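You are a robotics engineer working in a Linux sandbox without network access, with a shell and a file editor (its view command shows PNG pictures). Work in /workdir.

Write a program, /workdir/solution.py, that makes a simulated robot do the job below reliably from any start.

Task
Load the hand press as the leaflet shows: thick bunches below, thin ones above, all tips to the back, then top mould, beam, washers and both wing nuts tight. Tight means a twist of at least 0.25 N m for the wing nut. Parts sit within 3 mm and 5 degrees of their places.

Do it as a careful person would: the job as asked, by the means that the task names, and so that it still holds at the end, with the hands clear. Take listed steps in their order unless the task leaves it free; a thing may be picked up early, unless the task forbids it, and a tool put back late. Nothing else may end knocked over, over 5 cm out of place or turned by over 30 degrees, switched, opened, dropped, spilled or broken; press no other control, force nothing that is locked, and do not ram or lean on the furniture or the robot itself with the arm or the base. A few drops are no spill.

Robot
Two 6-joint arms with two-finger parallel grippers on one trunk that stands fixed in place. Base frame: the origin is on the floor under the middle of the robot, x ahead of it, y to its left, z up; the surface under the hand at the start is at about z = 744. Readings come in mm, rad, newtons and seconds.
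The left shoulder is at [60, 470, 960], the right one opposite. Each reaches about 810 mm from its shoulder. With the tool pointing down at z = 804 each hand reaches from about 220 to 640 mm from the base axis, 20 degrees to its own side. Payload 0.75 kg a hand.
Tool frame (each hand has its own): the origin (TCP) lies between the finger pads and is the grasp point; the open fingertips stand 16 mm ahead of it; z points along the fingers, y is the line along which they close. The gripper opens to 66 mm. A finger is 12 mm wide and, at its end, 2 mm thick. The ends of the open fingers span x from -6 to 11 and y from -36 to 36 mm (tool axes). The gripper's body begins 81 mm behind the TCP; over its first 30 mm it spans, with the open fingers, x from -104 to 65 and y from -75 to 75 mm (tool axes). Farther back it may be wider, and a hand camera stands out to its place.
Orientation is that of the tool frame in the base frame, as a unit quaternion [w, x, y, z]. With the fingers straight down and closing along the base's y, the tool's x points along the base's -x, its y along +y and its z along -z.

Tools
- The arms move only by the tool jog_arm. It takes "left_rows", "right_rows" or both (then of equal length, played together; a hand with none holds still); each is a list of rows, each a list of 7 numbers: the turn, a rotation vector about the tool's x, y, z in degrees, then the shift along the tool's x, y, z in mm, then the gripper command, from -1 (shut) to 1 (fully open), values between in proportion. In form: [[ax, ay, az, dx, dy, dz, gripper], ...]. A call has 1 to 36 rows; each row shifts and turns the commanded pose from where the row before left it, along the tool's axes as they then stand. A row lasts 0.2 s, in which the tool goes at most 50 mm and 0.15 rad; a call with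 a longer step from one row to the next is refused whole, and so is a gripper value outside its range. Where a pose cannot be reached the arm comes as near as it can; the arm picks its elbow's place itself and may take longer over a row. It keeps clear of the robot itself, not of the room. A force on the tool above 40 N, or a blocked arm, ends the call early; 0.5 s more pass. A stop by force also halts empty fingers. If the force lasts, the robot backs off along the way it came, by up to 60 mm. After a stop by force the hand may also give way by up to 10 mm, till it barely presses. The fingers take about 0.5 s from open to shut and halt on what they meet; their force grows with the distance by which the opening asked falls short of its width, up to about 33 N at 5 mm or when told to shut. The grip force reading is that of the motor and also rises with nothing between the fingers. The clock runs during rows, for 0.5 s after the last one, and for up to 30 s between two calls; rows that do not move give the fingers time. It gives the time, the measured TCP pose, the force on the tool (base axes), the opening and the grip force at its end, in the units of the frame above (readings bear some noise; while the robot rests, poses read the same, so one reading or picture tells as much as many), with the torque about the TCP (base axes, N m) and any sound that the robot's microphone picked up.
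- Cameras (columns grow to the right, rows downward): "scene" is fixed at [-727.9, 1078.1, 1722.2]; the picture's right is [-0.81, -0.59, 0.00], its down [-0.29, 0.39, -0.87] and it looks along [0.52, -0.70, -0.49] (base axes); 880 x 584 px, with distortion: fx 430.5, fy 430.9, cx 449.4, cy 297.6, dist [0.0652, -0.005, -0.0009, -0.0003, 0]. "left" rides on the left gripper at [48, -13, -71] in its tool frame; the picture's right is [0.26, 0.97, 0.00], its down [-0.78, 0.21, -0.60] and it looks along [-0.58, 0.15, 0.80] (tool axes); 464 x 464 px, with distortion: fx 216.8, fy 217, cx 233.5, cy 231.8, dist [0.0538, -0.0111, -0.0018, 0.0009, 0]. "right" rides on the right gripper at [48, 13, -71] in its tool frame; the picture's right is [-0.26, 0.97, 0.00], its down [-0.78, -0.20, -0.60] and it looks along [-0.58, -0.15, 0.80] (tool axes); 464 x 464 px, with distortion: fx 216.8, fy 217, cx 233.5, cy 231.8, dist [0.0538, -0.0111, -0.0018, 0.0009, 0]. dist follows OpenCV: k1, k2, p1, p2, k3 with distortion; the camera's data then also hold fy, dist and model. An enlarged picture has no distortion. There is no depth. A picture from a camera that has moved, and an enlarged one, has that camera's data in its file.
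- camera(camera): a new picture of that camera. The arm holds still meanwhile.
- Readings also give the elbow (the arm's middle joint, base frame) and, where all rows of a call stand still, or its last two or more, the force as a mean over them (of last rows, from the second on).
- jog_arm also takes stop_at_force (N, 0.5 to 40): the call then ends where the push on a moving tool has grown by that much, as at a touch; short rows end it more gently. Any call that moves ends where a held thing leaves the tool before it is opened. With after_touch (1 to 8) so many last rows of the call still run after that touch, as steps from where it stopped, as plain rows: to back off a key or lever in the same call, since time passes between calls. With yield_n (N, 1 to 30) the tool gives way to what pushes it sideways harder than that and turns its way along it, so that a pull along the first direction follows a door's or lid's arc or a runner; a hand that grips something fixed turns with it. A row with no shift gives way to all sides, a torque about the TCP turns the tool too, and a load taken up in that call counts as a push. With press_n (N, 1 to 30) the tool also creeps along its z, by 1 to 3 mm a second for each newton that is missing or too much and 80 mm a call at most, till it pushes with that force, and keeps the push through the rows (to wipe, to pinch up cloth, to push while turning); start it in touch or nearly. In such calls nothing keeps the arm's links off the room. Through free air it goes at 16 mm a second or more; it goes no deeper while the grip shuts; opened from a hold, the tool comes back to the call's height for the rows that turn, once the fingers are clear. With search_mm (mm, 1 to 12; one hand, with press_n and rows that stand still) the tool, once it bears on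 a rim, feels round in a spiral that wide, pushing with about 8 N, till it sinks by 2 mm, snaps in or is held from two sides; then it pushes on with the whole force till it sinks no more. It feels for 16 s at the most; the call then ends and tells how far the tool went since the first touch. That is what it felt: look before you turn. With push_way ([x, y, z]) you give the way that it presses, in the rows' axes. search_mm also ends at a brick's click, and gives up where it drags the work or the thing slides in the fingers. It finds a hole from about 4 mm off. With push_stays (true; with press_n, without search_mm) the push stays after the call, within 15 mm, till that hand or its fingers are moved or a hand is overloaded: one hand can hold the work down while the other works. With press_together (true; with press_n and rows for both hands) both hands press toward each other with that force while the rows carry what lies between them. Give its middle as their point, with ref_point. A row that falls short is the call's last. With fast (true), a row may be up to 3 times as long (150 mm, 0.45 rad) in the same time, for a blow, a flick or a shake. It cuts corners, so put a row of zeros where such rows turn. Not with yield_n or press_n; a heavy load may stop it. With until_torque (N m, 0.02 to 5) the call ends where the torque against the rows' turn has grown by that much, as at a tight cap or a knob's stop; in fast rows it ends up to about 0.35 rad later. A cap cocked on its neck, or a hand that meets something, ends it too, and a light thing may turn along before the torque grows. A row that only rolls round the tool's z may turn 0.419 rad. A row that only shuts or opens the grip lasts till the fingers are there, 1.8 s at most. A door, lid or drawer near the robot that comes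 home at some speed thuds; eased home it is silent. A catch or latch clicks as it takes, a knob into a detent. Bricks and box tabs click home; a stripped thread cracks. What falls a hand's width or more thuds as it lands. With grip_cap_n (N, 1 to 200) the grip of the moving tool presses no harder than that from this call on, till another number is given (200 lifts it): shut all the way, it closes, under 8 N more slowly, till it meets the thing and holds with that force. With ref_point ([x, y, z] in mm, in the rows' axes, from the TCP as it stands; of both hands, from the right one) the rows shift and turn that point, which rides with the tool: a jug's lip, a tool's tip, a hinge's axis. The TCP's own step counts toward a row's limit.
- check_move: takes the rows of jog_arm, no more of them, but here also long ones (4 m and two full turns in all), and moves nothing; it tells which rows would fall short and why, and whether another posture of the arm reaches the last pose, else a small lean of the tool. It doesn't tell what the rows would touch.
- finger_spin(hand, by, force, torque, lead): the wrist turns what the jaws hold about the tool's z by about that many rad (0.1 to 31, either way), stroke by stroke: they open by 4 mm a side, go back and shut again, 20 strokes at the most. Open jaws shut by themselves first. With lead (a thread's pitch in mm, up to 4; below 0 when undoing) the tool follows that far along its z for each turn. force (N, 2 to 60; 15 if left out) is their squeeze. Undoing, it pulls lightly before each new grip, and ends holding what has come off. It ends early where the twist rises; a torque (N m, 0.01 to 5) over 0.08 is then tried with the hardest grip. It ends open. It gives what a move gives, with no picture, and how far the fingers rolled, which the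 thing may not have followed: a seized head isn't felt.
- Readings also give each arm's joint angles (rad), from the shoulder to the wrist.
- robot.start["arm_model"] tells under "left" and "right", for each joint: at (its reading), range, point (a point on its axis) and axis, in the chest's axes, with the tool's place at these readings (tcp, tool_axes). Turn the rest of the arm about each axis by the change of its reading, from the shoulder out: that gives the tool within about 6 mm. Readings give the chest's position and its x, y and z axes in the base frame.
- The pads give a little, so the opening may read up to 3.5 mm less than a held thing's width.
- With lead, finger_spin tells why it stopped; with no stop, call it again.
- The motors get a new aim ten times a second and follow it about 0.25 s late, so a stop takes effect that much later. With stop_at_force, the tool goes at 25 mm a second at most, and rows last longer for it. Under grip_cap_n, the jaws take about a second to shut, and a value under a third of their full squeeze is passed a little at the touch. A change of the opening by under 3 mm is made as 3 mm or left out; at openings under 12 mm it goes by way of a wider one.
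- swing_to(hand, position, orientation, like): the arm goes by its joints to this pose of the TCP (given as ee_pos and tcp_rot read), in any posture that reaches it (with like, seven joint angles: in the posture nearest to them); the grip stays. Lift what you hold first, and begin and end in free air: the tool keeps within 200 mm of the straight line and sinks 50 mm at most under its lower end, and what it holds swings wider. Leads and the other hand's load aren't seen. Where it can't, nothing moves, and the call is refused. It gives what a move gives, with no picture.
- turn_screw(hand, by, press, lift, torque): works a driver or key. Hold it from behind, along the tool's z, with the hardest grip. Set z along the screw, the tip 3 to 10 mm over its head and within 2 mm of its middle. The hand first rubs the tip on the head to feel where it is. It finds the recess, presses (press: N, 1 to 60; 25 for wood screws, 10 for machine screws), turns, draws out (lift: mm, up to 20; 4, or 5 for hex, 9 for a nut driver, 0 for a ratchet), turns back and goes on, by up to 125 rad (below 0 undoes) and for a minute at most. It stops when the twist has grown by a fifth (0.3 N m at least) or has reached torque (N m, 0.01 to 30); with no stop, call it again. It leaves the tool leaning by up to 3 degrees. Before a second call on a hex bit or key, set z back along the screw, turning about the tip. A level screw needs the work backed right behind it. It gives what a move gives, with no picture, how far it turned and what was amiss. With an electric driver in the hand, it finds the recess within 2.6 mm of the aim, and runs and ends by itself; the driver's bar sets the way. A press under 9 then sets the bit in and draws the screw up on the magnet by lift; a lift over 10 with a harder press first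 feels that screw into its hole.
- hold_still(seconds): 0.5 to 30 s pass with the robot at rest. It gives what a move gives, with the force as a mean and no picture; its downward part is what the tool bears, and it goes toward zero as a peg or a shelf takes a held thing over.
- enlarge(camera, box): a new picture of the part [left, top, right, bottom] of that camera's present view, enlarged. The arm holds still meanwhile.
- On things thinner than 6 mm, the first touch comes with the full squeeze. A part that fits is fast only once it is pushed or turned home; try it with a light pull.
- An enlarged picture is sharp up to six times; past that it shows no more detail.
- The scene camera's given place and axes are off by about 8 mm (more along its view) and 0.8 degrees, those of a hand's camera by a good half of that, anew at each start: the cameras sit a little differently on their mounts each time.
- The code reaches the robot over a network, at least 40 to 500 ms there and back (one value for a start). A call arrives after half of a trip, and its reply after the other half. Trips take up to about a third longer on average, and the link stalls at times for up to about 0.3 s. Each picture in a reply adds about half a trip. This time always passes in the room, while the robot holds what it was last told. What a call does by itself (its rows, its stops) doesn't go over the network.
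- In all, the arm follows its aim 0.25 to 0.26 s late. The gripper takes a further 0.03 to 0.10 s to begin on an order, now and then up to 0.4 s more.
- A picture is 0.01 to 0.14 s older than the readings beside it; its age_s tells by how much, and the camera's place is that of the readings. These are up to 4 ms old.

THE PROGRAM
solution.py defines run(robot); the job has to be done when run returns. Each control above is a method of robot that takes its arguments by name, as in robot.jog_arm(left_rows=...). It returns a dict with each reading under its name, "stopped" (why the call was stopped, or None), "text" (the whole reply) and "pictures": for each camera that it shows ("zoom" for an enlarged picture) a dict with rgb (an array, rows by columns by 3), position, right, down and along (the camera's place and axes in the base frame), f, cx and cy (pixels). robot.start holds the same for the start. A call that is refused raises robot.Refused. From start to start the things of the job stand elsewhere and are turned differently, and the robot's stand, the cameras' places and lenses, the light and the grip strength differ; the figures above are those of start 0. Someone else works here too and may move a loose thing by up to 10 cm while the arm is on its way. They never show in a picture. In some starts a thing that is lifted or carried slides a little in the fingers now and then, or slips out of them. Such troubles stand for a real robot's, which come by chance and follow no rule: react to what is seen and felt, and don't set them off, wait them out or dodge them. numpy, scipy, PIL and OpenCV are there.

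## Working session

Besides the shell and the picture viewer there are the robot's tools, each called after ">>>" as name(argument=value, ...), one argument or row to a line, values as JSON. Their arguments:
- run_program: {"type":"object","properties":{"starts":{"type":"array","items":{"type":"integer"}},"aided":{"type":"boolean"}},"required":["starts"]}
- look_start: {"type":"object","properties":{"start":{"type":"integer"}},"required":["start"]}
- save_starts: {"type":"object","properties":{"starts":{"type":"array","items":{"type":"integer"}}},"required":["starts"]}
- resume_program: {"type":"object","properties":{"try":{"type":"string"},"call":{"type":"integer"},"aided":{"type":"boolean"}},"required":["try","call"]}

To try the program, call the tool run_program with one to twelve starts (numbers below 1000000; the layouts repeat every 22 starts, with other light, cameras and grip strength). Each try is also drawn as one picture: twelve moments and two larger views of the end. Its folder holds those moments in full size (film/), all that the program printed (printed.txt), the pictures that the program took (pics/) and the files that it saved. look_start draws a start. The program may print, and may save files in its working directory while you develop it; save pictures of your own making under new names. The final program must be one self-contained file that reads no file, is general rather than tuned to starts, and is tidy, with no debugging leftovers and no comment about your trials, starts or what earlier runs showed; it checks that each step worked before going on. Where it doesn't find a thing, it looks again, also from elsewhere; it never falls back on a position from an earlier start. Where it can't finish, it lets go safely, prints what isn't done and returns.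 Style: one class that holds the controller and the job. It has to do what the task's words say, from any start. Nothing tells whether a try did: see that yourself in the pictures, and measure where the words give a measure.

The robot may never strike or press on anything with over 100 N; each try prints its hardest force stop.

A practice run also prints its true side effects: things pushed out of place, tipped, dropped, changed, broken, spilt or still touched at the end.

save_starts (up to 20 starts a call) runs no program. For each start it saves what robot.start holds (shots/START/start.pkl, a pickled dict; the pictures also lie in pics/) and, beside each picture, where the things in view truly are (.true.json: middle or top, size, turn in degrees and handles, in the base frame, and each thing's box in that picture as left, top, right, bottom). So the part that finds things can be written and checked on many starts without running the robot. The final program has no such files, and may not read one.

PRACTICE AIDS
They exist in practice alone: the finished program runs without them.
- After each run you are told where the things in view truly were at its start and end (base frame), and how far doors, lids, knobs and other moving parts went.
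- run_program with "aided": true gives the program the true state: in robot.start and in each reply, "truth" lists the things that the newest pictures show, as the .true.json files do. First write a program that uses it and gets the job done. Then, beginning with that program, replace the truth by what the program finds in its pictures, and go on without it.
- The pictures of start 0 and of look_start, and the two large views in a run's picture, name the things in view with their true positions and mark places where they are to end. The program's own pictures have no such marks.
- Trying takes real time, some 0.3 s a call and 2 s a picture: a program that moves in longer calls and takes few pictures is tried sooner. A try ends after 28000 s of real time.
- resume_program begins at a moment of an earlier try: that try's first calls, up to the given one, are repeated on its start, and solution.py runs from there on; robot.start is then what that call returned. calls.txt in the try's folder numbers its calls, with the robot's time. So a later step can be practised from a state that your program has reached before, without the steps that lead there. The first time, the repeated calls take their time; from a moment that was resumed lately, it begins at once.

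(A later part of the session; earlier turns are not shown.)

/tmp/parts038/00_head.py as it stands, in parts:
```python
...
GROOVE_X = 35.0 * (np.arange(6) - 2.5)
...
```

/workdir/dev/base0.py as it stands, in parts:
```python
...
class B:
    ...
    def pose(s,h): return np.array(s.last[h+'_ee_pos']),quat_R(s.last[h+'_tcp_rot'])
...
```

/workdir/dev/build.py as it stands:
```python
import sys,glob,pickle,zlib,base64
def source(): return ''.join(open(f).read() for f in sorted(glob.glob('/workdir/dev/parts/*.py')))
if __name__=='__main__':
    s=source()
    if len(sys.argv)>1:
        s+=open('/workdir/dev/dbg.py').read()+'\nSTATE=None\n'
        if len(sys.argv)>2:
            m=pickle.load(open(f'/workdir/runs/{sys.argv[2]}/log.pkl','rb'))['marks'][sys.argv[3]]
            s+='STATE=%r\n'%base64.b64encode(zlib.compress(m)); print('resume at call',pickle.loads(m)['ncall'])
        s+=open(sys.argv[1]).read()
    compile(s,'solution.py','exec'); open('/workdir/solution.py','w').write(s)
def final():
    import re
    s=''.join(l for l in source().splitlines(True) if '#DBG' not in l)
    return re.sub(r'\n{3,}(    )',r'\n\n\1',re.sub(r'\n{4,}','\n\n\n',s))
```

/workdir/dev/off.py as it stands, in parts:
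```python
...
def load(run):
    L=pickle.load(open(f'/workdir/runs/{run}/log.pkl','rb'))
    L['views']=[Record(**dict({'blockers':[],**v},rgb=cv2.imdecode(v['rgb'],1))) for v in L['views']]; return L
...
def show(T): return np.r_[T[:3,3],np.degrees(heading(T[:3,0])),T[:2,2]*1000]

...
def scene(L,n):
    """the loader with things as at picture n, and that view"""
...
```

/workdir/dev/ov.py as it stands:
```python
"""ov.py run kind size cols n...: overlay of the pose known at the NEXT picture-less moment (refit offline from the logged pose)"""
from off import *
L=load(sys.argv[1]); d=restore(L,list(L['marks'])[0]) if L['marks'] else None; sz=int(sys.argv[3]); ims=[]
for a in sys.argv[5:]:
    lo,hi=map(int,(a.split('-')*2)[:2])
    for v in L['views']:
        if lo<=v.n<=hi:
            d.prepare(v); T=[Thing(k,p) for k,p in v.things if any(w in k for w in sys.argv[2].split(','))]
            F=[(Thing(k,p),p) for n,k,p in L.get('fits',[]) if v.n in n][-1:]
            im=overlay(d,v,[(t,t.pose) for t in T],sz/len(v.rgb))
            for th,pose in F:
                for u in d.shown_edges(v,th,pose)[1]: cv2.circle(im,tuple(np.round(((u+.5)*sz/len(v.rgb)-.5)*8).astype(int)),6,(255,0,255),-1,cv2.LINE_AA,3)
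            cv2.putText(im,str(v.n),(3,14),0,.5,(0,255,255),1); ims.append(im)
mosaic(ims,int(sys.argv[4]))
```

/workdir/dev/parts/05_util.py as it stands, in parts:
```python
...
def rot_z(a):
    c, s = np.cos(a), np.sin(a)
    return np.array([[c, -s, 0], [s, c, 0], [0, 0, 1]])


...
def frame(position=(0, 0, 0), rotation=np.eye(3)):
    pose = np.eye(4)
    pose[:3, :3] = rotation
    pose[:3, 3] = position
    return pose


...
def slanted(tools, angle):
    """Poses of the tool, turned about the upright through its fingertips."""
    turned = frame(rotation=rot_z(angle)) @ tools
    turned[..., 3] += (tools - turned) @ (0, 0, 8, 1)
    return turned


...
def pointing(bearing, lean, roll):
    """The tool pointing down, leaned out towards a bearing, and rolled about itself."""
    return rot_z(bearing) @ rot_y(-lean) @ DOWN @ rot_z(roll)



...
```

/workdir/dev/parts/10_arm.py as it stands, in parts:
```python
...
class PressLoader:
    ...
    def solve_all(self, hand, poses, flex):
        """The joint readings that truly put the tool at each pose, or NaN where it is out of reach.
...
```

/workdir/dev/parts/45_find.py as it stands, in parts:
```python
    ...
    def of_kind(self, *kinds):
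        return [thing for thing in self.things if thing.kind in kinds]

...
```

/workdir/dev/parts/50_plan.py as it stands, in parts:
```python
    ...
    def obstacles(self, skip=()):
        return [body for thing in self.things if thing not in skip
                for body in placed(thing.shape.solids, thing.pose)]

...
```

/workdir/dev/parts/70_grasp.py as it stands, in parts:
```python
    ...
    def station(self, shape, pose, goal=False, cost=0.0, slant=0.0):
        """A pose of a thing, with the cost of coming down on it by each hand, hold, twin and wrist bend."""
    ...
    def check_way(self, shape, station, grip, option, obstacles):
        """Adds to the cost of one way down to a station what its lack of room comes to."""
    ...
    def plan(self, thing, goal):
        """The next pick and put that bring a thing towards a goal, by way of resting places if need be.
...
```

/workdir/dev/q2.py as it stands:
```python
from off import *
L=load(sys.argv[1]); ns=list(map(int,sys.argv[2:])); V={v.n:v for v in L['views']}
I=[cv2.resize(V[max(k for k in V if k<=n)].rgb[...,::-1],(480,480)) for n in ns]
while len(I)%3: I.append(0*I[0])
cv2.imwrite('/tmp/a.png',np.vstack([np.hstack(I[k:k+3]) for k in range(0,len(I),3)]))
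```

>>> run_program(
  starts=[43,44,45,46,47,49,51,53,56,58,59,63],
)

```text
start 43: the program ran to its end; ended at 3450 s after 1391 calls; force stops 2, the hardest at 41 N; side effects: none; picture: runs/051_start43/film.png
truly, at the start (base frame, mm): middle mould middle [348.0, -42.0, 760.0], turned -94.0 degrees; top mould middle [644.0, 355.0, 764.0], turned 59.0 degrees; press beam middle [429.0, 316.0, 757.0], turned -97.0 degrees; thick bunch middle [511.0, -299.0, 765.0], turned -4.0 degrees; thick bunch middle [596.0, -449.0, 761.0], turned -40.0 degrees; thick bunch middle [506.0, -371.0, 765.0], turned 176.0 degrees; thick bunch middle [564.0, -256.0, 757.0], turned 177.0 degrees; thick bunch middle [521.0, -553.0, 757.0], turned 168.0 degrees; thick bunch middle [361.0, -397.0, 765.0], turned 175.0 degrees; thin bunch middle [331.0, -287.0, 763.0], turned 176.0 degrees; thin bunch middle [329.0, -323.0, 763.0], turned -4.0 degrees; thin bunch middle [327.0, -359.0, 763.0], turned -4.0 degrees; thin bunch middle [421.0, -579.0, 755.0], turned -86.0 degrees; thin bunch middle [268.0, -506.0, 759.0], turned -76.0 degrees; thin bunch middle [228.0, -340.0, 755.0], turned 96.0 degrees; press washer middle [351.0, 322.0, 764.0], turned -93.0 degrees
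truly, at the end (base frame, mm): middle mould middle [537.0, -56.0, 796.0], turned -94.0 degrees; top mould middle [536.0, -56.0, 826.0], turned -94.0 degrees; press beam middle [536.0, -54.0, 853.0], turned -94.0 degrees; press washer middle [529.0, -186.0, 864.0], turned 34.0 degrees; press washer middle [546.0, 75.0, 864.0], turned -10.0 degrees; wing nut middle [546.0, 76.0, 877.0], turned -1.0 degrees; wing nut middle [528.0, -186.0, 877.0], turned 15.0 degrees; thin bunch board middle [325.0, -376.0, 753.0], turned -94.0 degrees; wing nut board middle [354.0, 362.0, 756.0], turned -93.0 degrees; thick bunch board middle [505.0, -388.0, 754.0], turned -94.0 degrees; green-banded sampler cigar middle [395.0, 821.0, 763.0], turned 176.0 degrees; purple-banded sampler cigar middle [397.0, 857.0, 763.0], turned 176.0 degrees
The press is loaded and both wing nuts are tight.

start 44: the program ran to its end; ended at 640 s after 258 calls; force stops 0; side effects: none; picture: runs/051_start44/film.png
truly, at the start (base frame, mm): middle mould middle [436.0, 110.0, 745.0], turned -85.0 degrees; top mould middle [639.0, 539.0, 749.0], turned 154.0 degrees; press beam middle [426.0, 524.0, 742.0], turned -84.0 degrees; thick bunch middle [613.0, -119.0, 750.0], turned 4.0 degrees; thick bunch middle [615.0, -155.0, 750.0], turned 4.0 degrees; thick bunch middle [517.0, -421.0, 742.0], turned -53.0 degrees; thick bunch middle [631.0, -416.0, 742.0], turned -88.0 degrees; thick bunch middle [708.0, -217.0, 747.0], turned -28.0 degrees; thick bunch middle [734.0, -312.0, 746.0], turned 2.0 degrees; thin bunch middle [643.0, -55.0, 740.0], turned 3.0 degrees; thin bunch middle [436.0, -166.0, 748.0], turned 4.0 degrees; thin bunch middle [332.0, -258.0,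 740.0], turned -92.0 degrees; thin bunch middle [441.0, -238.0, 748.0], turned -176.0 degrees; thin bunch middle [389.0, -428.0, 740.0], turned -83.0 degrees; thin bunch middle [445.0, -310.0, 748.0], turned 4.0 degrees; press washer middle [358.0, 411.0, 749.0], turned -86.0 degrees
truly, at the end (base frame, mm): middle mould middle [435.0, 112.0, 745.0], turned -86.0 degrees; top mould middle [639.0, 539.0, 749.0], turned 154.0 degrees; press beam middle [426.0, 524.0, 742.0], turned -84.0 degrees; thick bunch middle [603.0, 179.0, 767.0], turned 4.0 degrees; thick bunch middle [602.0, 214.0, 767.0], turned 4.0 degrees; thick bunch middle [517.0, -421.0, 742.0], turned -53.0 degrees; thick bunch middle [631.0, -416.0, 742.0], turned -88.0 degrees; thick bunch middle [605.0, 144.0, 767.0], turned 4.0 degrees; thick bunch middle [826.0, -376.0, 742.0], turned -131.0 degrees; thin bunch middle [643.0, -55.0, 740.0], turned 3.0 degrees; thin bunch middle [436.0, -166.0, 748.0], turned 4.0 degrees; thin bunch middle [332.0, -258.0, 740.0], turned -92.0 degrees; thin bunch middle [441.0, -238.0, 748.0], turned -176.0 degrees; thin bunch middle [389.0, -428.0, 740.0], turned -83.0 degrees; thin bunch middle [445.0, -310.0, 748.0], turned 4.0 degrees; press washer middle [358.0, 411.0, 749.0], turned -86.0 degrees
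Stopped: no hand can bring the thick bunch to its place. Not done: loading 3 x thick bunch, loading 1 x middle mould, loading 6 x thin bunch, loading 1 x top mould, loading 1 x beam, loading 2 x washer, loading 2 x wing nut, tightening the wing nuts.

start 45: the program ran to its end; ended at 3450 s after 1303 calls; force stops 1, the hardest at 40 N; side effects: none; picture: runs/051_start45/film.png
truly, at the start (base frame, mm): middle mould middle [374.0, 61.0, 746.0], turned -91.0 degrees; top mould middle [644.0, 465.0, 750.0], turned 96.0 degrees; press beam middle [461.0, 433.0, 743.0], turned -91.0 degrees; thick bunch middle [599.0, -142.0, 743.0], turned 4.0 degrees; thick bunch middle [550.0, -229.0, 751.0], turned -4.0 degrees; thick bunch middle [548.0, -265.0, 751.0], turned 176.0 degrees; thick bunch middle [627.0, -468.0, 743.0], turned 155.0 degrees; thick bunch middle [543.0, -337.0, 751.0], turned -4.0 degrees; thick bunch middle [247.0, -346.0, 743.0], turned -107.0 degrees; thin bunch middle [356.0, -144.0, 741.0], turned 177.0 degrees; thin bunch middle [332.0, -216.0, 749.0], turned -8.0 degrees; thin bunch middle [418.0, -454.0, 741.0], turned 24.0 degrees; thin bunch middle [366.0, -290.0, 749.0], turned 176.0 degrees; thin bunch middle [363.0, -326.0, 749.0], turned -4.0 degrees; thin bunch middle [361.0, -362.0, 749.0], turned -4.0 degrees; press washer middle [368.0, 381.0, 750.0], turned -93.0 degrees
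truly, at the end (base frame, mm): middle mould middle [576.0, 50.0, 782.0], turned -94.0 degrees; top mould middle [577.0, 50.0, 812.0], turned -93.0 degrees; press beam middle [578.0, 51.0, 839.0], turned -94.0 degrees; press washer middle [570.0, -80.0, 850.0], turned 0.0 degrees; press washer middle [586.0, 181.0, 850.0], turned -9.0 degrees; wing nut middle [569.0, -80.0, 863.0], turned -146.0 degrees; wing nut middle [586.0, 181.0, 863.0], turned -171.0 degrees; wing nut board middle [369.0, 421.0, 742.0], turned -93.0 degrees; thin bunch board middle [367.0, -271.0, 739.0], turned -94.0 degrees; thick bunch board middle [546.0, -284.0, 740.0], turned -94.0 degrees
The press is loaded and both wing nuts are tight.

start 46: the program ran to its end; ended at 3463 s after 1369 calls; force stops 4, the hardest at 40 N; side effects: none; picture: runs/051_start46/film.png
truly, at the start (base frame, mm): middle mould middle [390.0, 78.0, 755.0], turned -101.0 degrees; top mould middle [699.0, 461.0, 759.0], turned -180.0 degrees; press beam middle [469.0, 449.0, 752.0], turned -83.0 degrees; thick bunch middle [590.0, -102.0, 752.0], turned -169.0 degrees; thick bunch middle [571.0, -178.0, 760.0], turned -2.0 degrees; thick bunch middle [570.0, -214.0, 760.0], turned 178.0 degrees; thick bunch middle [414.0, -209.0, 761.0], turned -2.0 degrees; thick bunch middle [567.0, -286.0, 760.0], turned -2.0 degrees; thick bunch middle [566.0, -322.0, 760.0], turned 178.0 degrees; thin bunch middle [392.0, -136.0, 758.0], turned 178.0 degrees; thin bunch middle [391.0, -172.0, 758.0], turned -2.0 degrees; thin bunch middle [397.0, -422.0, 750.0], turned 165.0 degrees; thin bunch middle [280.0, -343.0, 750.0], turned -93.0 degrees; thin bunch middle [388.0, -280.0,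 758.0], turned -2.0 degrees; thin bunch middle [386.0, -316.0, 758.0], turned -2.0 degrees; press washer middle [370.0, 410.0, 759.0], turned -92.0 degrees
truly, at the end (base frame, mm): middle mould middle [589.0, 102.0, 791.0], turned -92.0 degrees; top mould middle [589.0, 102.0, 821.0], turned -92.0 degrees; press beam middle [591.0, 102.0, 848.0], turned -92.0 degrees; press washer middle [586.0, -29.0, 859.0], turned 171.0 degrees; press washer middle [594.0, 234.0, 859.0], turned 68.0 degrees; wing nut middle [594.0, 233.0, 872.0], turned 24.0 degrees; wing nut middle [586.0, -29.0, 872.0], turned 128.0 degrees; wing nut board middle [371.0, 450.0, 752.0], turned -92.0 degrees; thin bunch board middle [389.0, -226.0, 748.0], turned -92.0 degrees; thick bunch board middle [569.0, -231.0, 749.0], turned -92.0 degrees
The press is loaded and both wing nuts are tight.

start 47: the program ran to its end; ended at 3411 s after 1352 calls; force stops 0; side effects: none; picture: runs/051_start47/film.png
truly, at the start (base frame, mm): middle mould middle [388.0, 60.0, 745.0], turned -102.0 degrees; top mould middle [631.0, 360.0, 748.0], turned 82.0 degrees; press beam middle [510.0, 431.0, 741.0], turned -106.0 degrees; thick bunch middle [579.0, -242.0, 750.0], turned 177.0 degrees; thick bunch middle [500.0, -268.0, 750.0], turned -13.0 degrees; thick bunch middle [528.0, -521.0, 742.0], turned 20.0 degrees; thick bunch middle [484.0, -339.0, 750.0], turned -13.0 degrees; thick bunch middle [311.0, -469.0, 742.0], turned -25.0 degrees; thick bunch middle [469.0, -409.0, 750.0], turned 167.0 degrees; thin bunch middle [337.0, -184.0, 748.0], turned 172.0 degrees; thin bunch middle [229.0, -179.0, 740.0], turned 87.0 degrees; thin bunch middle [327.0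, -255.0, 748.0], turned -8.0 degrees; thin bunch middle [535.0, -187.0, 740.0], turned -12.0 degrees; thin bunch middle [317.0, -326.0, 748.0], turned -8.0 degrees; thin bunch middle [192.0, -338.0, 740.0], turned -97.0 degrees; press washer middle [411.0, 346.0, 749.0], turned -103.0 degrees
truly, at the end (base frame, mm): middle mould middle [570.0, 4.0, 780.0], turned -103.0 degrees; top mould middle [571.0, 4.0, 810.0], turned -102.0 degrees; press beam middle [571.0, 4.0, 837.0], turned 77.0 degrees; press washer middle [600.0, 132.0, 849.0], turned -13.0 degrees; wing nut middle [599.0, 132.0, 862.0], turned -31.0 degrees; wing nut middle [542.0, -124.0, 862.0], turned -68.0 degrees; wing nut board middle [420.0, 385.0, 741.0], turned -103.0 degrees; thick bunch board middle [488.0, -321.0, 739.0], turned -103.0 degrees; thin bunch board middle [325.0, -271.0, 738.0], turned -98.0 degrees
The press is loaded and both wing nuts are tight.

start 49: the program ran to its end; ended at 2932 s after 1258 calls; force stops 12, the hardest at 40 N; side effects: none; picture: runs/051_start49/film.png
truly, at the start (base frame, mm): middle mould middle [411.0, 102.0, 755.0], turned -99.0 degrees; top mould middle [744.0, 518.0, 759.0], turned 154.0 degrees; press beam middle [497.0, 506.0, 752.0], turned -96.0 degrees; thick bunch middle [541.0, -132.0, 760.0], turned -9.0 degrees; thick bunch middle [629.0, -217.0, 752.0], turned -99.0 degrees; thick bunch middle [586.0, -85.0, 752.0], turned -6.0 degrees; thick bunch middle [524.0, -239.0, 760.0], turned -9.0 degrees; thick bunch middle [284.0, -379.0, 752.0], turned -20.0 degrees; thick bunch middle [511.0, -403.0, 752.0], turned -68.0 degrees; thin bunch middle [363.0, -104.0, 758.0], turned 171.0 degrees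; thin bunch middle [358.0, -140.0, 758.0], turned -9.0 degrees; thin bunch middle [352.0, -176.0, 758.0], turned -9.0 degrees; thin bunch middle [346.0, -211.0, 758.0], turned 171.0 degrees; thin bunch middle [341.0, -247.0, 758.0], turned -9.0 degrees; thin bunch middle [403.0, -357.0, 750.0], turned 80.0 degrees; press washer middle [396.0, 441.0, 759.0], turned -91.0 degrees
truly, at the end (base frame, mm): middle mould middle [588.0, 107.0, 791.0], turned -99.0 degrees; top mould middle [588.0, 108.0, 821.0], turned -99.0 degrees; press beam middle [590.0, 107.0, 848.0], turned 81.0 degrees; press washer middle [568.0, -21.0, 859.0], turned -50.0 degrees; press washer middle [609.0, 238.0, 859.0], turned 104.0 degrees; wing nut middle [569.0, -21.0, 872.0], turned 172.0 degrees; wing nut middle [609.0, 237.0, 872.0], turned 159.0 degrees; wing nut board middle [397.0, 481.0, 752.0], turned -91.0 degrees; thin bunch board middle [348.0, -195.0, 748.0], turned -99.0 degrees; thick bunch board middle [526.0, -222.0, 749.0], turned -99.0 degrees
The press is loaded and both wing nuts are tight.

start 51: the program ran to its end; ended at 2797 s after 1087 calls; force stops 3, the hardest at 40 N; side effects: none; picture: runs/051_start51/film.png
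truly, at the start (base frame, mm): middle mould middle [369.0, 20.0, 753.0], turned 95.0 degrees; top mould middle [676.0, 410.0, 757.0], turned -169.0 degrees; press beam middle [453.0, 396.0, 750.0], turned -75.0 degrees; thick bunch middle [541.0, -229.0, 758.0], turned 8.0 degrees; thick bunch middle [546.0, -264.0, 758.0], turned 8.0 degrees; thick bunch middle [551.0, -300.0, 758.0], turned -172.0 degrees; thick bunch middle [517.0, -511.0, 750.0], turned 158.0 degrees; thick bunch middle [561.0, -371.0, 758.0], turned 8.0 degrees; thick bunch middle [723.0, -343.0, 750.0], turned 20.0 degrees; thin bunch middle [374.0, -215.0, 756.0], turned -177.0 degrees; thin bunch middle [375.0, -251.0, 756.0], turned 3.0 degrees; thin bunch middle [377.0, -287.0, 756.0], turned 3.0 degrees; thin bunch middle [379.0, -323.0, 756.0], turned -177.0 degrees; thin bunch middle [348.0, -511.0, 748.0], turned 143.0 degrees; thin bunch middle [382.0, -395.0, 756.0], turned 3.0 degrees; press washer middle [287.0, 305.0, 758.0], turned -94.0 degrees
truly, at the end (base frame, mm): middle mould middle [551.0, 27.0, 789.0], turned -86.0 degrees; top mould middle [551.0, 28.0, 819.0], turned -86.0 degrees; press beam middle [551.0, 27.0, 846.0], turned -86.0 degrees; press washer middle [560.0, -104.0, 857.0], turned 97.0 degrees; wing nut middle [542.0, 158.0, 871.0], turned 26.0 degrees; wing nut middle [561.0, -103.0, 871.0], turned -140.0 degrees; wing nut board middle [289.0, 345.0, 750.0], turned -95.0 degrees; thin bunch board middle [378.0, -304.0, 747.0], turned -87.0 degrees; thick bunch board middle [553.0, -318.0, 747.0], turned -82.0 degrees
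The press is loaded and both wing nuts are tight.

start 53: the program ran to its end; ended at 3024 s after 1113 calls; force stops 1, the hardest at 40 N; side effects: none; picture: runs/051_start53/film.png
truly, at the start (base frame, mm): middle mould middle [291.0, 47.0, 743.0], turned -86.0 degrees; top mould middle [555.0, 501.0, 747.0], turned -76.0 degrees; press beam middle [351.0, 441.0, 740.0], turned -89.0 degrees; thick bunch middle [693.0, -247.0, 740.0], turned 95.0 degrees; thick bunch middle [472.0, -128.0, 740.0], turned 19.0 degrees; thick bunch middle [557.0, -461.0, 740.0], turned 17.0 degrees; thick bunch middle [492.0, -295.0, 748.0], turned 4.0 degrees; thick bunch middle [494.0, -330.0, 748.0], turned 4.0 degrees; thick bunch middle [497.0, -366.0, 748.0], turned -176.0 degrees; thin bunch middle [337.0, -147.0, 738.0], turned 4.0 degrees; thin bunch middle [329.0, -233.0, 746.0], turned 3.0 degrees; thin bunch middle [331.0, -269.0, 746.0], turned 3.0 degrees; thin bunch middle [333.0, -305.0, 746.0], turned -177.0 degrees; thin bunch middle [335.0, -341.0, 746.0], turned 3.0 degrees; thin bunch middle [313.0, -498.0, 738.0], turned 176.0 degrees; press washer middle [283.0, 336.0, 747.0], turned -84.0 degrees
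truly, at the end (base frame, mm): middle mould middle [480.0, 59.0, 779.0], turned -87.0 degrees; top mould middle [479.0, 59.0, 809.0], turned -86.0 degrees; press beam middle [480.0, 58.0, 836.0], turned 94.0 degrees; press washer middle [472.0, 189.0, 847.0], turned 50.0 degrees; press washer middle [489.0, -72.0, 847.0], turned -160.0 degrees; wing nut middle [472.0, 189.0, 861.0], turned -18.0 degrees; wing nut middle [488.0, -72.0, 860.0], turned 123.0 degrees; wing nut board middle [278.0, 376.0, 740.0], turned -85.0 degrees; thin bunch board middle [332.0, -287.0, 737.0], turned -87.0 degrees; thick bunch board middle [491.0, -277.0, 737.0], turned -86.0 degrees
The press is loaded and both wing nuts are tight.

start 56: the program ran to its end; ended at 3314 s after 1463 calls; force stops 18, the hardest at 40 N; side effects: none; picture: runs/051_start56/film.png
truly, at the start (base frame, mm): middle mould middle [452.0, 102.0, 753.0], turned -103.0 degrees; top mould middle [713.0, 441.0, 757.0], turned -108.0 degrees; press beam middle [569.0, 465.0, 750.0], turned -103.0 degrees; thick bunch middle [411.0, -113.0, 750.0], turned 170.0 degrees; thick bunch middle [598.0, -138.0, 750.0], turned -3.0 degrees; thick bunch middle [573.0, -324.0, 758.0], turned -8.0 degrees; thick bunch middle [500.0, -442.0, 750.0], turned 69.0 degrees; thick bunch middle [413.0, -437.0, 750.0], turned -112.0 degrees; thick bunch middle [565.0, -359.0, 758.0], turned 172.0 degrees; thin bunch middle [413.0, -154.0, 756.0], turned 172.0 degrees; thin bunch middle [408.0, -190.0, 756.0], turned -8.0 degrees; thin bunch middle [403.0, -226.0, 756.0], turned -8.0 degrees; thin bunch middle [397.0, -261.0, 756.0], turned 172.0 degrees; thin bunch middle [392.0, -297.0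, 756.0], turned -8.0 degrees; thin bunch middle [387.0, -332.0, 756.0], turned -8.0 degrees; press washer middle [454.0, 391.0, 757.0], turned -98.0 degrees
truly, at the end (base frame, mm): middle mould middle [636.0, 60.0, 789.0], turned -98.0 degrees; top mould middle [636.0, 61.0, 819.0], turned -98.0 degrees; press beam middle [637.0, 60.0, 846.0], turned 82.0 degrees; press washer middle [618.0, -69.0, 857.0], turned 84.0 degrees; press washer middle [656.0, 189.0, 857.0], turned -53.0 degrees; wing nut middle [657.0, 190.0, 870.0], turned -24.0 degrees; wing nut middle [618.0, -70.0, 870.0], turned 43.0 degrees; wing nut board middle [461.0, 431.0, 749.0], turned -99.0 degrees; thin bunch board middle [399.0, -244.0, 746.0], turned -99.0 degrees; thick bunch board middle [578.0, -270.0, 747.0], turned -98.0 degrees
The press is loaded and both wing nuts are tight.

start 58: the program ran to its end; ended at 2802 s after 1117 calls; force stops 1, the hardest at 40 N; side effects: none; picture: runs/051_start58/film.png
truly, at the start (base frame, mm): middle mould middle [336.0, 225.0, 755.0], turned -99.0 degrees; top mould middle [597.0, 547.0, 759.0], turned 73.0 degrees; press beam middle [449.0, 566.0, 752.0], turned -93.0 degrees; thick bunch middle [547.0, -7.0, 762.0], turned 27.0 degrees; thick bunch middle [418.0, -336.0, 752.0], turned 88.0 degrees; thick bunch middle [505.0, -129.0, 760.0], turned 174.0 degrees; thick bunch middle [474.0, -310.0, 754.0], turned 73.0 degrees; thick bunch middle [320.0, 11.0, 752.0], turned 178.0 degrees; thick bunch middle [635.0, -313.0, 752.0], turned -87.0 degrees; thin bunch middle [301.0, -54.0, 758.0], turned 180.0 degrees; thin bunch middle [301.0, -90.0, 758.0], turned 0.0 degrees; thin bunch middle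 [301.0, -126.0, 758.0], turned 0.0 degrees; thin bunch middle [301.0, -162.0, 758.0], turned 180.0 degrees; thin bunch middle [301.0, -198.0, 758.0], turned 0.0 degrees; thin bunch middle [290.0, -250.0, 759.0], turned -158.0 degrees; press washer middle [355.0, 508.0, 760.0], turned -96.0 degrees
truly, at the end (base frame, mm): middle mould middle [549.0, 184.0, 791.0], turned -96.0 degrees; top mould middle [550.0, 184.0, 821.0], turned -97.0 degrees; press beam middle [550.0, 184.0, 848.0], turned 84.0 degrees; press washer middle [564.0, 315.0, 859.0], turned 80.0 degrees; wing nut middle [564.0, 315.0, 873.0], turned 180.0 degrees; wing nut middle [535.0, 54.0, 873.0], turned 13.0 degrees; wing nut board middle [359.0, 548.0, 752.0], turned -96.0 degrees
The press is loaded and both wing nuts are tight.

start 59: the program ran to its end; ended at 3008 s after 1244 calls; force stops 4, the hardest at 40 N; side effects: none; picture: runs/051_start59/film.png
truly, at the start (base frame, mm): middle mould middle [366.0, 146.0, 757.0], turned -89.0 degrees; top mould middle [505.0, 508.0, 761.0], turned -83.0 degrees; press beam middle [388.0, 496.0, 754.0], turned 96.0 degrees; thick bunch middle [652.0, -111.0, 762.0], turned 4.0 degrees; thick bunch middle [654.0, -147.0, 762.0], turned 4.0 degrees; thick bunch middle [570.0, -25.0, 754.0], turned 169.0 degrees; thick bunch middle [659.0, -219.0, 762.0], turned 4.0 degrees; thick bunch middle [725.0, -309.0, 761.0], turned 99.0 degrees; thick bunch middle [548.0, -387.0, 754.0], turned 32.0 degrees; thin bunch middle [404.0, -85.0, 760.0], turned -176.0 degrees; thin bunch middle [406.0, -121.0, 760.0], turned 4.0 degrees; thin bunch middle [408.0, -156.0, 760.0], turned 4.0 degrees; thin bunch middle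 [303.0, -157.0, 752.0], turned 99.0 degrees; thin bunch middle [413.0, -228.0, 760.0], turned 4.0 degrees; thin bunch middle [420.0, -360.0, 752.0], turned -76.0 degrees; press washer middle [320.0, 439.0, 761.0], turned -81.0 degrees
truly, at the end (base frame, mm): middle mould middle [556.0, 161.0, 793.0], turned -85.0 degrees; top mould middle [556.0, 161.0, 823.0], turned -85.0 degrees; press beam middle [557.0, 162.0, 850.0], turned -85.0 degrees; press washer middle [568.0, 31.0, 861.0], turned 155.0 degrees; press washer middle [546.0, 292.0, 861.0], turned 53.0 degrees; wing nut middle [568.0, 31.0, 874.0], turned 70.0 degrees; wing nut middle [546.0, 292.0, 874.0], turned 148.0 degrees; wing nut board middle [311.0, 480.0, 753.0], turned -82.0 degrees; thin bunch board middle [408.0, -176.0, 750.0], turned -87.0 degrees
The press is loaded and both wing nuts are tight.

start 63: the program ran to its end; ended at 3670 s after 1336 calls; force stops 4, the hardest at 40 N; side effects: none; picture: runs/051_start63/film.png
truly, at the start (base frame, mm): middle mould middle [375.0, 23.0, 749.0], turned -83.0 degrees; top mould middle [636.0, 417.0, 753.0], turned -154.0 degrees; press beam middle [405.0, 398.0, 746.0], turned -96.0 degrees; thick bunch middle [552.0, -198.0, 754.0], turned 0.0 degrees; thick bunch middle [552.0, -234.0, 754.0], turned 0.0 degrees; thick bunch middle [440.0, -440.0, 746.0], turned 9.0 degrees; thick bunch middle [389.0, -532.0, 746.0], turned 24.0 degrees; thick bunch middle [545.0, -376.0, 754.0], turned -89.0 degrees; thick bunch middle [714.0, -408.0, 746.0], turned -29.0 degrees; thin bunch middle [374.0, -216.0, 752.0], turned -179.0 degrees; thin bunch middle [375.0, -252.0, 752.0], turned 1.0 degrees; thin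 bunch middle [275.0, -397.0, 744.0], turned 89.0 degrees; thin bunch middle [376.0, -324.0, 752.0], turned -179.0 degrees; thin bunch middle [377.0, -360.0, 752.0], turned 1.0 degrees; thin bunch middle [378.0, -396.0, 752.0], turned 1.0 degrees; press washer middle [319.0, 304.0, 753.0], turned -88.0 degrees
truly, at the end (base frame, mm): middle mould middle [556.0, 33.0, 785.0], turned -89.0 degrees; top mould middle [557.0, 33.0, 815.0], turned -88.0 degrees; press beam middle [558.0, 34.0, 842.0], turned -89.0 degrees; press washer middle [554.0, 165.0, 853.0], turned 74.0 degrees; press washer middle [561.0, -98.0, 853.0], turned -153.0 degrees; wing nut middle [554.0, 165.0, 866.0], turned 19.0 degrees; wing nut middle [561.0, -97.0, 866.0], turned 52.0 degrees; wing nut board middle [317.0, 344.0, 746.0], turned -88.0 degrees; thin bunch board middle [376.0, -306.0, 742.0], turned -89.0 degrees; thick bunch board middle [552.0, -288.0, 743.0], turned -90.0 degrees
The press is loaded and both wing nuts are tight.
```

```bash
cd /workdir/dev; ./lr 051_start44 40 175 | cut -c1-125 | grep -v "at grasp\|shut\|hold\|MARK" | tail -24; for s in 43 45 46 47 49 51 53 56 58 59 63; do echo "== $s: $(./lg 051_start$s 'TROUBLE' | sed -E 's/.*TROUBLE //; s/stopped in row [0-9]+ \((left|right) hand\): //; s/the //g' | sort | uniq -c | tr -s ' ' | tr '\n' ';')"; done
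```

```text
[54] inspect thick bunch 0.99 120 [1.23 -0.29 0.43] 46.43
[54] plan left 22.26 True [0 -8.22 10.8] [445.1 27.9 763.5 -84.9 -0.8 -1.6]
[57] hover 0.88 57 [-1.29 -0.03 0.16] [21.16 0.29]
[71] at put 8 [-1.5 1.1 7.8 1.8 -46.3 -0.3] [23.61 -9.9]
[75] SEAT thick bunch 0.82 61 0.45 [-0.6 0.2 0.1 1.4 28 -0.1]
[81] inspect thick bunch 0.8 103 [-1.22 0.1 1.32] 41.04
[81] plan right 40.82 False [0 -8.87 8.06] [615.1 -111.5 750.8 -85.5 5.3 -1.7]
[84] hover 0.9 60 [1.23 -0.23 0.06] [41.85 -0.23]
[92] at put 0 [-0.4 1.1 0.8 2.9 0.6 3.8] [41.98 -0.17]
[100] inspect thick bunch 0.96 100 [-0.99 0.32 0.3] 47.61
[100] plan left 20.92 True [0 -8.79 10.1] [442.9 28.5 763.4 -84.8 -2.8 18.8]
[103] hover 0.89 59 [-0.11 0.18 -0.01] [28.07 1.26]
[117] at put 6 [-1.2 -0.1 5 10.9 -54 2.5] [29.15 -0.41]
[121] SEAT thick bunch 0.81 56 1.13 [0.6 -0.9 0.6 5.1 -33.2 -1.9]
[127] inspect thick bunch 0.77 109 [-0.63 -0.97 1.37] 43.72
[127] plan right 51.86 False [0 -2.9 14.08] [711.9 -208.2 747 -117.6 127.4 -59.6]
[130] hover 1.0 34 [0.11 -0.19 0.84] [-28.1 29.23]
[139] at put 0 [0.8 0.6 1.1 1.9 -4.4 1.2] [-42.26 0.09]
[147] inspect thick bunch 0.91 109 [0.91 1.52 0.8] 43.94
[147] plan left 20.75 True [0 -8.95 9.18] [444.8 29.7 763.9 -85.1 3.1 -1.9]
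[150] hover 0.96 67 [1.09 0.21 0.23] [34.7 0.04]
[165] at put 6 [-1.3 1 6 4.3 -47.7 3.2] [37.1 -0.06]
[169] SEAT thick bunch 0.79 61 1.11 [0.5 -0.8 0.7 5.4 -20.7 -3]
[175] inspect thick bunch 0.53 73 [0.31 0.26 1] 52.11
== 43:  1 fingers missed wing nut; 4 thin bunch is nowhere to be seen; 1 wing nut has slipped;
== 45:  1 arm was blocked; 1 held thing left tool; 4 middle mould has moved; 1 middle mould is not in its place; 1 wing nut has slipped;
== 46:  1 thin bunch has moved; 1 thin bunch is not in its place; 1 wing nut is not on its rod;
== 47:  1 fingers missed wing nut; 1 held thing left tool; 1 no hand can bring thin bunch to its place;
== 49:  1 thin bunch is not in its place;
== 51:  1 thin bunch has moved;
== 53:  1 at 40 N; 2 fingers missed thick bunch; 2 held thing left tool; 2 thick bunch is not in its place; 1 thin bunch is not in its place;
== 56: 
== 58:  2 held thing left tool; 1 top mould is not in its place;
== 59:  3 held thing left tool; 1 thin bunch has moved;
== 63:  1 held thing left tool; 1 no hand can look at thin bunch; 1 thick bunch is not in its place; 1 thin bunch is not in its place;
```

```bash
cd /workdir/dev; ./lr 051_start44 176 215 | cut -c1-125 | head -10; cat > q6.py <<'EOF'
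from off import *
L=load('051_start44')
for n in (175,181,187,200,250):
    n=[v.n for v in L['views'] if v.n<=n][-1]; d,v=scene(L,n)
    t=max(d.of_kind('thick bunch'),key=lambda t:t.pose[0,3]); print(n,show(t.pose),t.pose[:3,1],d.arms['right'].shoulder)
print([(t.kind,show(t.pose)[:4].tolist()) for t in d.of_kind('rack','leaflet','press')],d.table)
EOF
./py q6.py; ./py q2.py 051_start44 175 187 250; python3 -c "
import cv2; im=cv2.imread('/tmp/a.png'); cv2.imwrite('/tmp/a.png',cv2.resize(im,None,fx=.7,fy=.7))"
```

```text
[182] inspect thick bunch 0.43 48 [-17.61 -14.54 -0.42] 25.52
175 [ 738.25 -303.44  745.65  -87.07   99.42   -8.35] [ 0.99  0.05 -0.1 ] [  60. -470.  960.]
179 [ 852.   -348.91  742.67  -40.01  -11.41  -13.38] [0.64 0.77 0.02] [  60. -470.  960.]
187 [ 852.   -348.91  742.67  -40.01  -11.41  -13.38] [0.64 0.77 0.02] [  60. -470.  960.]
199 [ 852.   -348.91  742.67  -40.01  -11.41  -13.38] [0.64 0.77 0.02] [  60. -470.  960.]
249 [ 831.81 -366.56  742.26  139.72   -3.18    9.3 ] [-0.65 -0.76  0.01] [  60. -470.  960.]
[('press', [607.0403646634257, 133.43144700046906, 732.1219593775402, -85.62256017769738]), ('leaflet', [787.7166749795953, 121.51649087323703, 732.1219593775402, -83.91892033952179]), ('rack', [443.5229832938495, -215.78745541164403, 732.1219593775402, -85.59144901554392]), ('rack', [621.8908945163975, -200.4778559548082, 732.1219593775402, -85.62434505923201])] 732.1219593775402
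```

View /tmp/a.png

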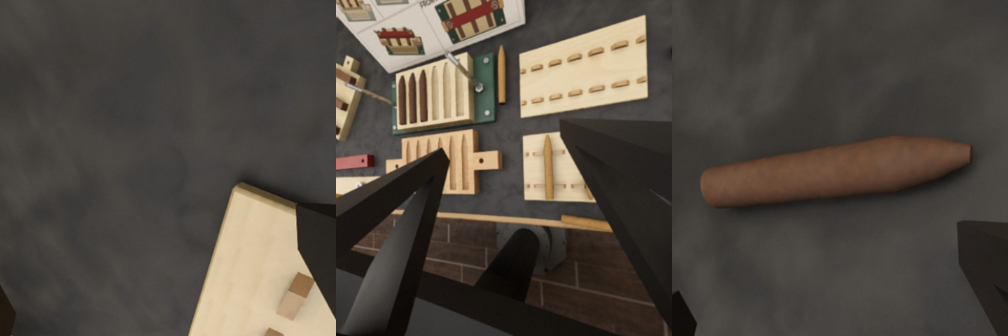

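```bash
cd /workdir/dev; ./lr 051_start44 216 260 | cut -c1-100 | head -8; ./w1 051_start44 170 175; cat > q6.py <<'EOF'
from off import *
L=load('051_start44'); d,v=scene(L,249)
t=max(d.of_kind('thick bunch'),key=lambda t:t.pose[0,3]); goal=d.press.pose@frame((GROOVE_X[3],0,35.5))
print(d.plan(t,goal), d.arms['right'].error[12:15])
for slant in (0,.2,-.2,.4,-.4,.6,-.6,-.8):
    st=d.station(t.shape,t.pose,slant=slant); c=st.costs; o=[]
    for k in np.argsort(c.ravel())[:4]:
        g,op=np.unravel_index(k,c.shape)
        if np.isfinite(c[g,op]):
            c0=c[g,op]; d.check_way(t.shape,st,g,op,d.obstacles([t])); w=st.ways[g,op]; T=slanted(w.pose@w.hold.pose,slant)
            o.append((round(c0),float(c[g,op].round()),round(w.hold.pose[1,3]),round(np.degrees(np.arcsin(T[2,0])))))
    print(slant,np.isfinite(c).sum(),o)
EOF
./py q6.py
```

```text
[220] inspect thick bunch 0.79 110 [-0.62 -0.16 -0.44] 25.96
[220] TROUBLE no hand can bring the thick bunch to its place
[225] inspect thick bunch 0.77 107 [-0.44 0.15 0.34] 38.08
[225] TROUBLE no hand can bring the thick bunch to its place
[229] inspect thick bunch 0.81 113 [-0.43 -0.08 0.5] 34.47
[229] TROUBLE no hand can bring the thick bunch to its place
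[233] inspect thick bunch 0.78 109 [0.35 -0.16 -0.91] 37.89
[233] TROUBLE no hand can bring the thick bunch to its place
170 l [-392 -229 299] z [-.1 .1 -1] q [-.1 -.3 1.99 0 1.31 -1.5] cmd [-2 -1 4] F [10 1 2] 28.3 
171 r [359 -9 86] z [0.1 .3 -.9] q [0.44 .92 .94 -.17 1.05 -1.39] cmd [1 2 9] F [0 0 3] 66.0 
172 r [401 29 93] z [0.4 .6 -.7] q [0.49 .95 1.02 -.84 .94 -2.72] cmd [1 2 9] F [3 2 4] 66.0 
174 r [467 44 110] z [-.2 .4 -.9] q [0.14 .85 1.05 .29 .8 -2.11] cmd [6 -1 31] F [19 2 -5] 66.0 
None [-0.61  3.42 -0.89]
0 0 []
0.2 0 []
-0.2 0 []
0.4 0 []
-0.4 0 []
0.6 0 []
-0.6 0 []
-0.8 0 []
```

```bash
cd /workdir/dev; cat > q7.py <<'EOF'
from off import *
L=load('051_start44'); d,v=scene(L,249); a=d.arms['right']; print(a.limits.T, a.error[:6])
for z in (738,745,760):
    o=[]
    for lean in range(30,91,6):
        R=np.arange(600,830,2.); T=np.array([frame((60+r,-470,z),pointing(0,np.radians(lean),0))@frame(-16*Z) for r in R])
        q=np.fmin(*[d.solve_all('right',T@frame(rotation=rot_z(1.5)),f) for f in (1,-1)]); ok=~np.isnan(q[:,0])
        o.append((lean,int(R[ok].max()) if ok.any() else 0, q[ok][-1][[1,2,4]].round(2).tolist() if ok.any() and z==738 else ''))
    print(z,*o)
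EOF
./py q7.py
```

```text
[[-3.02 -1.81  0.06 -3.02 -1.81 -3.02]
 [ 3.02  1.22  3.08  3.02  2.18  3.02]] [ 0.02  0.   -0.01 -0.04 -0.02  0.03]
738 (30, 698, [1.22, 0.64, 0.79]) (36, 712, [1.21, 0.69, 0.64]) (42, 724, [1.21, 0.75, 0.48]) (48, 734, [1.21, 0.8, 0.32]) (54, 740, [1.21, 0.86, 0.16]) (60, 710, [1.1, 1.17, -0.16]) (66, 738, [1.22, 1.01, -0.2]) (72, 728, [1.21, 1.1, -0.4]) (78, 712, [1.22, 1.2, -0.61]) (84, 688, [1.22, 1.32, -0.83]) (90, 650, [1.21, 1.47, -1.09])
745 (30, 700, '') (36, 714, '') (42, 728, '') (48, 738, '') (54, 744, '') (60, 708, '') (66, 742, '') (72, 734, '') (78, 720, '') (84, 698, '') (90, 664, '')
760 (30, 702, '') (36, 718, '') (42, 732, '') (48, 744, '') (54, 750, '') (60, 704, '') (66, 746, '') (72, 746, '') (78, 734, '') (84, 716, '') (90, 688, '')
```

```bash
cd /workdir/dev; ./lg 051_start43 "^\[" | grep -B5 -A2 "nowhere" | cut -c1-80 | head -26; ./lg 051_start45 "^\[" | grep -B3 -A1 "middle mould has moved\|TROUBLE.*blocked" | cut -c1-100 | head -24
```

```text
[265] MARK 8
[273] inspect thin bunch 0.61 84 [-1.09 0.75 -0.61] 52.84
[280] inspect thin bunch 0.59 79 [-0.01 -0.19 0.04] 53.0
[318] inspect thin bunch 0.57 78 [0.19 -0.15 -0.1] 53.71
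[357] inspect thin bunch 0.57 77 [0.29 0.1 -0.18] 54.28
[357] TROUBLE the thin bunch is nowhere to be seen
[363] inspect thin bunch 0.65 90 [0.15 -0.08 -0.23] 51.68
[363] plan right 23.71 True [0 -3.49 13.54] [325 -322 762.9 -93.7 1.3 -1.7]
--
[382] MARK 9
[390] inspect thin bunch 0.58 80 [2.96 0.23 0.26] 51.15
[396] inspect thin bunch 0.6 83 [-0.18 -0.08 -0.2] 51.13
[432] inspect thin bunch 0.6 83 [-0.08 -0.01 -0.61] 51.77
[469] inspect thin bunch 0.58 80 [-0.17 -0.26 -0.21] 51.22
[469] TROUBLE the thin bunch is nowhere to be seen
[474] inspect thin bunch 0.59 79 [0.17 -0.14 -0.52] 52.79
[480] inspect thin bunch 0.57 76 [0.27 -0.09 0.41] 52.71
[517] inspect thin bunch 0.59 78 [0.04 -0.06 0.2] 52.46
[555] inspect thin bunch 0.57 75 [-0.12 -0.01 0.08] 51.96
[555] TROUBLE the thin bunch is nowhere to be seen
[560] inspect thin bunch 0.57 79 [-0.42 -0.23 0.13] 50.74
[566] inspect thin bunch 0.53 74 [0.5 0.02 0.17] 50.67
[602] inspect thin bunch 0.62 86 [0.22 0.08 0.11] 51.02
[639] inspect thin bunch 0.6 83 [0.7 -0.04 -0.24] 50.58
[639] TROUBLE the thin bunch is nowhere to be seen
[644] inspect thin bunch 0.59 83 [0.46 -0.03 -0.13] 44.07
[323] shaken
[324] lower 33.5 [-0.6 -0.8 38.2 -1.2 -13.8 7.4] [12.3, -17.8, -14.5]
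[325] STOPPED stopped in row 7 (left hand): the arm was blocked
[325] TROUBLE stopped in row 7 (left hand): the arm was blocked
[332] inspect middle mould 0.97 199 [0.65 0.74 -1.55] 13.74
[332] plan left 76.39 True [0 -4.63 34.17] [575.5 46.6 767.8 -93.8 -2.8 0.4]
[335] hover 0.82 27 [-0.44 -0.38 -0.32] [-62.94 -0.32]
[335] TROUBLE the middle mould has moved
[338] inspect middle mould 0.97 200 [0.12 0.03 -0.15] 14.27
[338] plan left 78.52 True [0 -4.63 34.17] [575.6 46.7 767.7 -93.9 -3.8 0.9]
[341] hover 0.86 25 [-0.69 -0.48 -0.37] [-63.45 -0.05]
[341] TROUBLE the middle mould has moved
[344] inspect middle mould 0.96 200 [-0.02 -0.01 -0.2] 14.44
[344] plan left 80.26 True [0 -4.63 34.17] [575.6 46.7 767.5 -93.9 -3.3 0.6]
[347] hover 0.82 23 [-0.61 -0.5 -0.27] [-63.44 -0.45]
[347] TROUBLE the middle mould has moved
[350] inspect middle mould 0.96 172 [0 -0.1 -0.2] 44.68
[350] plan left 82.08 True [0 -4.63 34.17] [575.6 46.6 767.3 -93.9 -3.5 0.9]
[353] hover 0.86 25 [-0.75 -0.3 0.01] [-63.42 -0.08]
[353] TROUBLE the middle mould has moved
[356] inspect middle mould 0.96 171 [0 -0.03 -0.05] 44.24
```

```bash
cd /workdir/dev; ./lr 051_start45 312 325 | cut -c1-90 | grep -v shaken; ./lr 051_start45 357 400 | cut -c1-90 | grep -v shaken | head -24; ./py ov.py 051_start43 zzz 400 3 388-390 471-472; ls -t /tmp/*.png | head -2; cat plot.py | head -12
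```

```text
[313] hover 1.0 53 [0.84 0.13 -2.29] [63.2 0.52]
[317] at grasp [1.11 -0.87 4.25 0 -0.01 -0]
[318] shut 17.2 30.9
[320] lower 33.5 [-0.3 -0.6 38.5 -4.9 -10.9 6.9] [-1.5, -0.1, 3.4]
[322] lower 33.5 [-0.4 -1.1 38.5 -1.2 -7.3 5.7] [12.6, -15.9, -16.3]
[324] lower 33.5 [-0.6 -0.8 38.2 -1.2 -13.8 7.4] [12.3, -17.8, -14.5]
[325] STOPPED stopped in row 7 (left hand): the arm was blocked
[325] TROUBLE stopped in row 7 (left hand): the arm was blocked
[359] hover 1.0 58 [0.27 -0.02 0.06] [55.83 0.12]
[364] at grasp [1.04 -1.29 4.06 -0.01 -0.01 -0]
[365] shut 17.2 30.5
[367] lower 33.5 [-0.7 0 36 1.9 -3.7 -1.1] [7.2, -8.0, -13.4]
[367] at put 0 [-0.7 0 0 1.9 -3.7 -1.1] [56.2 -0.13]
[371] SEAT middle mould 0.91 267 0.21 [0.3 0 -0.2 0.8 -2.1 -0.9]
[371] MARK 7
[376] inspect thin bunch 0.8 107 [0.22 -0.35 1.75] 52.88
[376] plan right 40.08 False [0 5.57 11.5] [357.1 -365.8 750.6 -94.1 -1 -2.2]
[379] hover 0.96 64 [0.21 -0.19 -0.27] [6.9 -0.13]
[381] at grasp [0.95 0.17 0.65 0 0 0.01]
[382] shut 15.6 6.6
[388] at put 0 [0.5 1.9 2.4 3 -4.8 -4.8] [7.19 0.26]
[396] inspect thin bunch 0.83 116 [1.14 2.59 0.8] 36.76
[396] plan left 20.8 True [0 -8.79 10.1] [329.8 -46.7 739.8 175.8 7 6.3]
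[399] hover 0.96 67 [-0.11 1.07 -0.57] [28.48 0.19]
/tmp/m.png
/tmp/a.png
import numpy as np, cv2
COL=[(200,0,0),(0,0,220),(0,150,0),(0,140,220),(180,0,180),(0,0,0),(150,150,0),(90,90,90)]
def plot(series,title='',w=300,h=240,line=True):
    im=np.full((h,w,3),255,np.uint8)
    X=np.concatenate([np.asarray(s[0],float) for s in series]);Y=np.concatenate([np.asarray(s[1],float) for s in series])
    x0,x1,y0,y1=X.min(),X.max()+1e-9,Y.min(),Y.max()+1e-9
    T=lambda x,y:(int(40+(x-x0)/(x1-x0)*(w-50)),int(h-20-(y-y0)/(y1-y0)*(h-40)))
    if y0<0<y1: cv2.line(im,T(x0,0),T(x1,0),(200,200,200))
    if x0<0<x1: cv2.line(im,T(0,y0),T(0,y1),(200,200,200))
    for i,(x,y) in enumerate(series):
        P=[T(a,b) for a,b in zip(x,y)]
        for p in P: cv2.circle(im,p,1 if line else 2,COL[i%8],-1)
```

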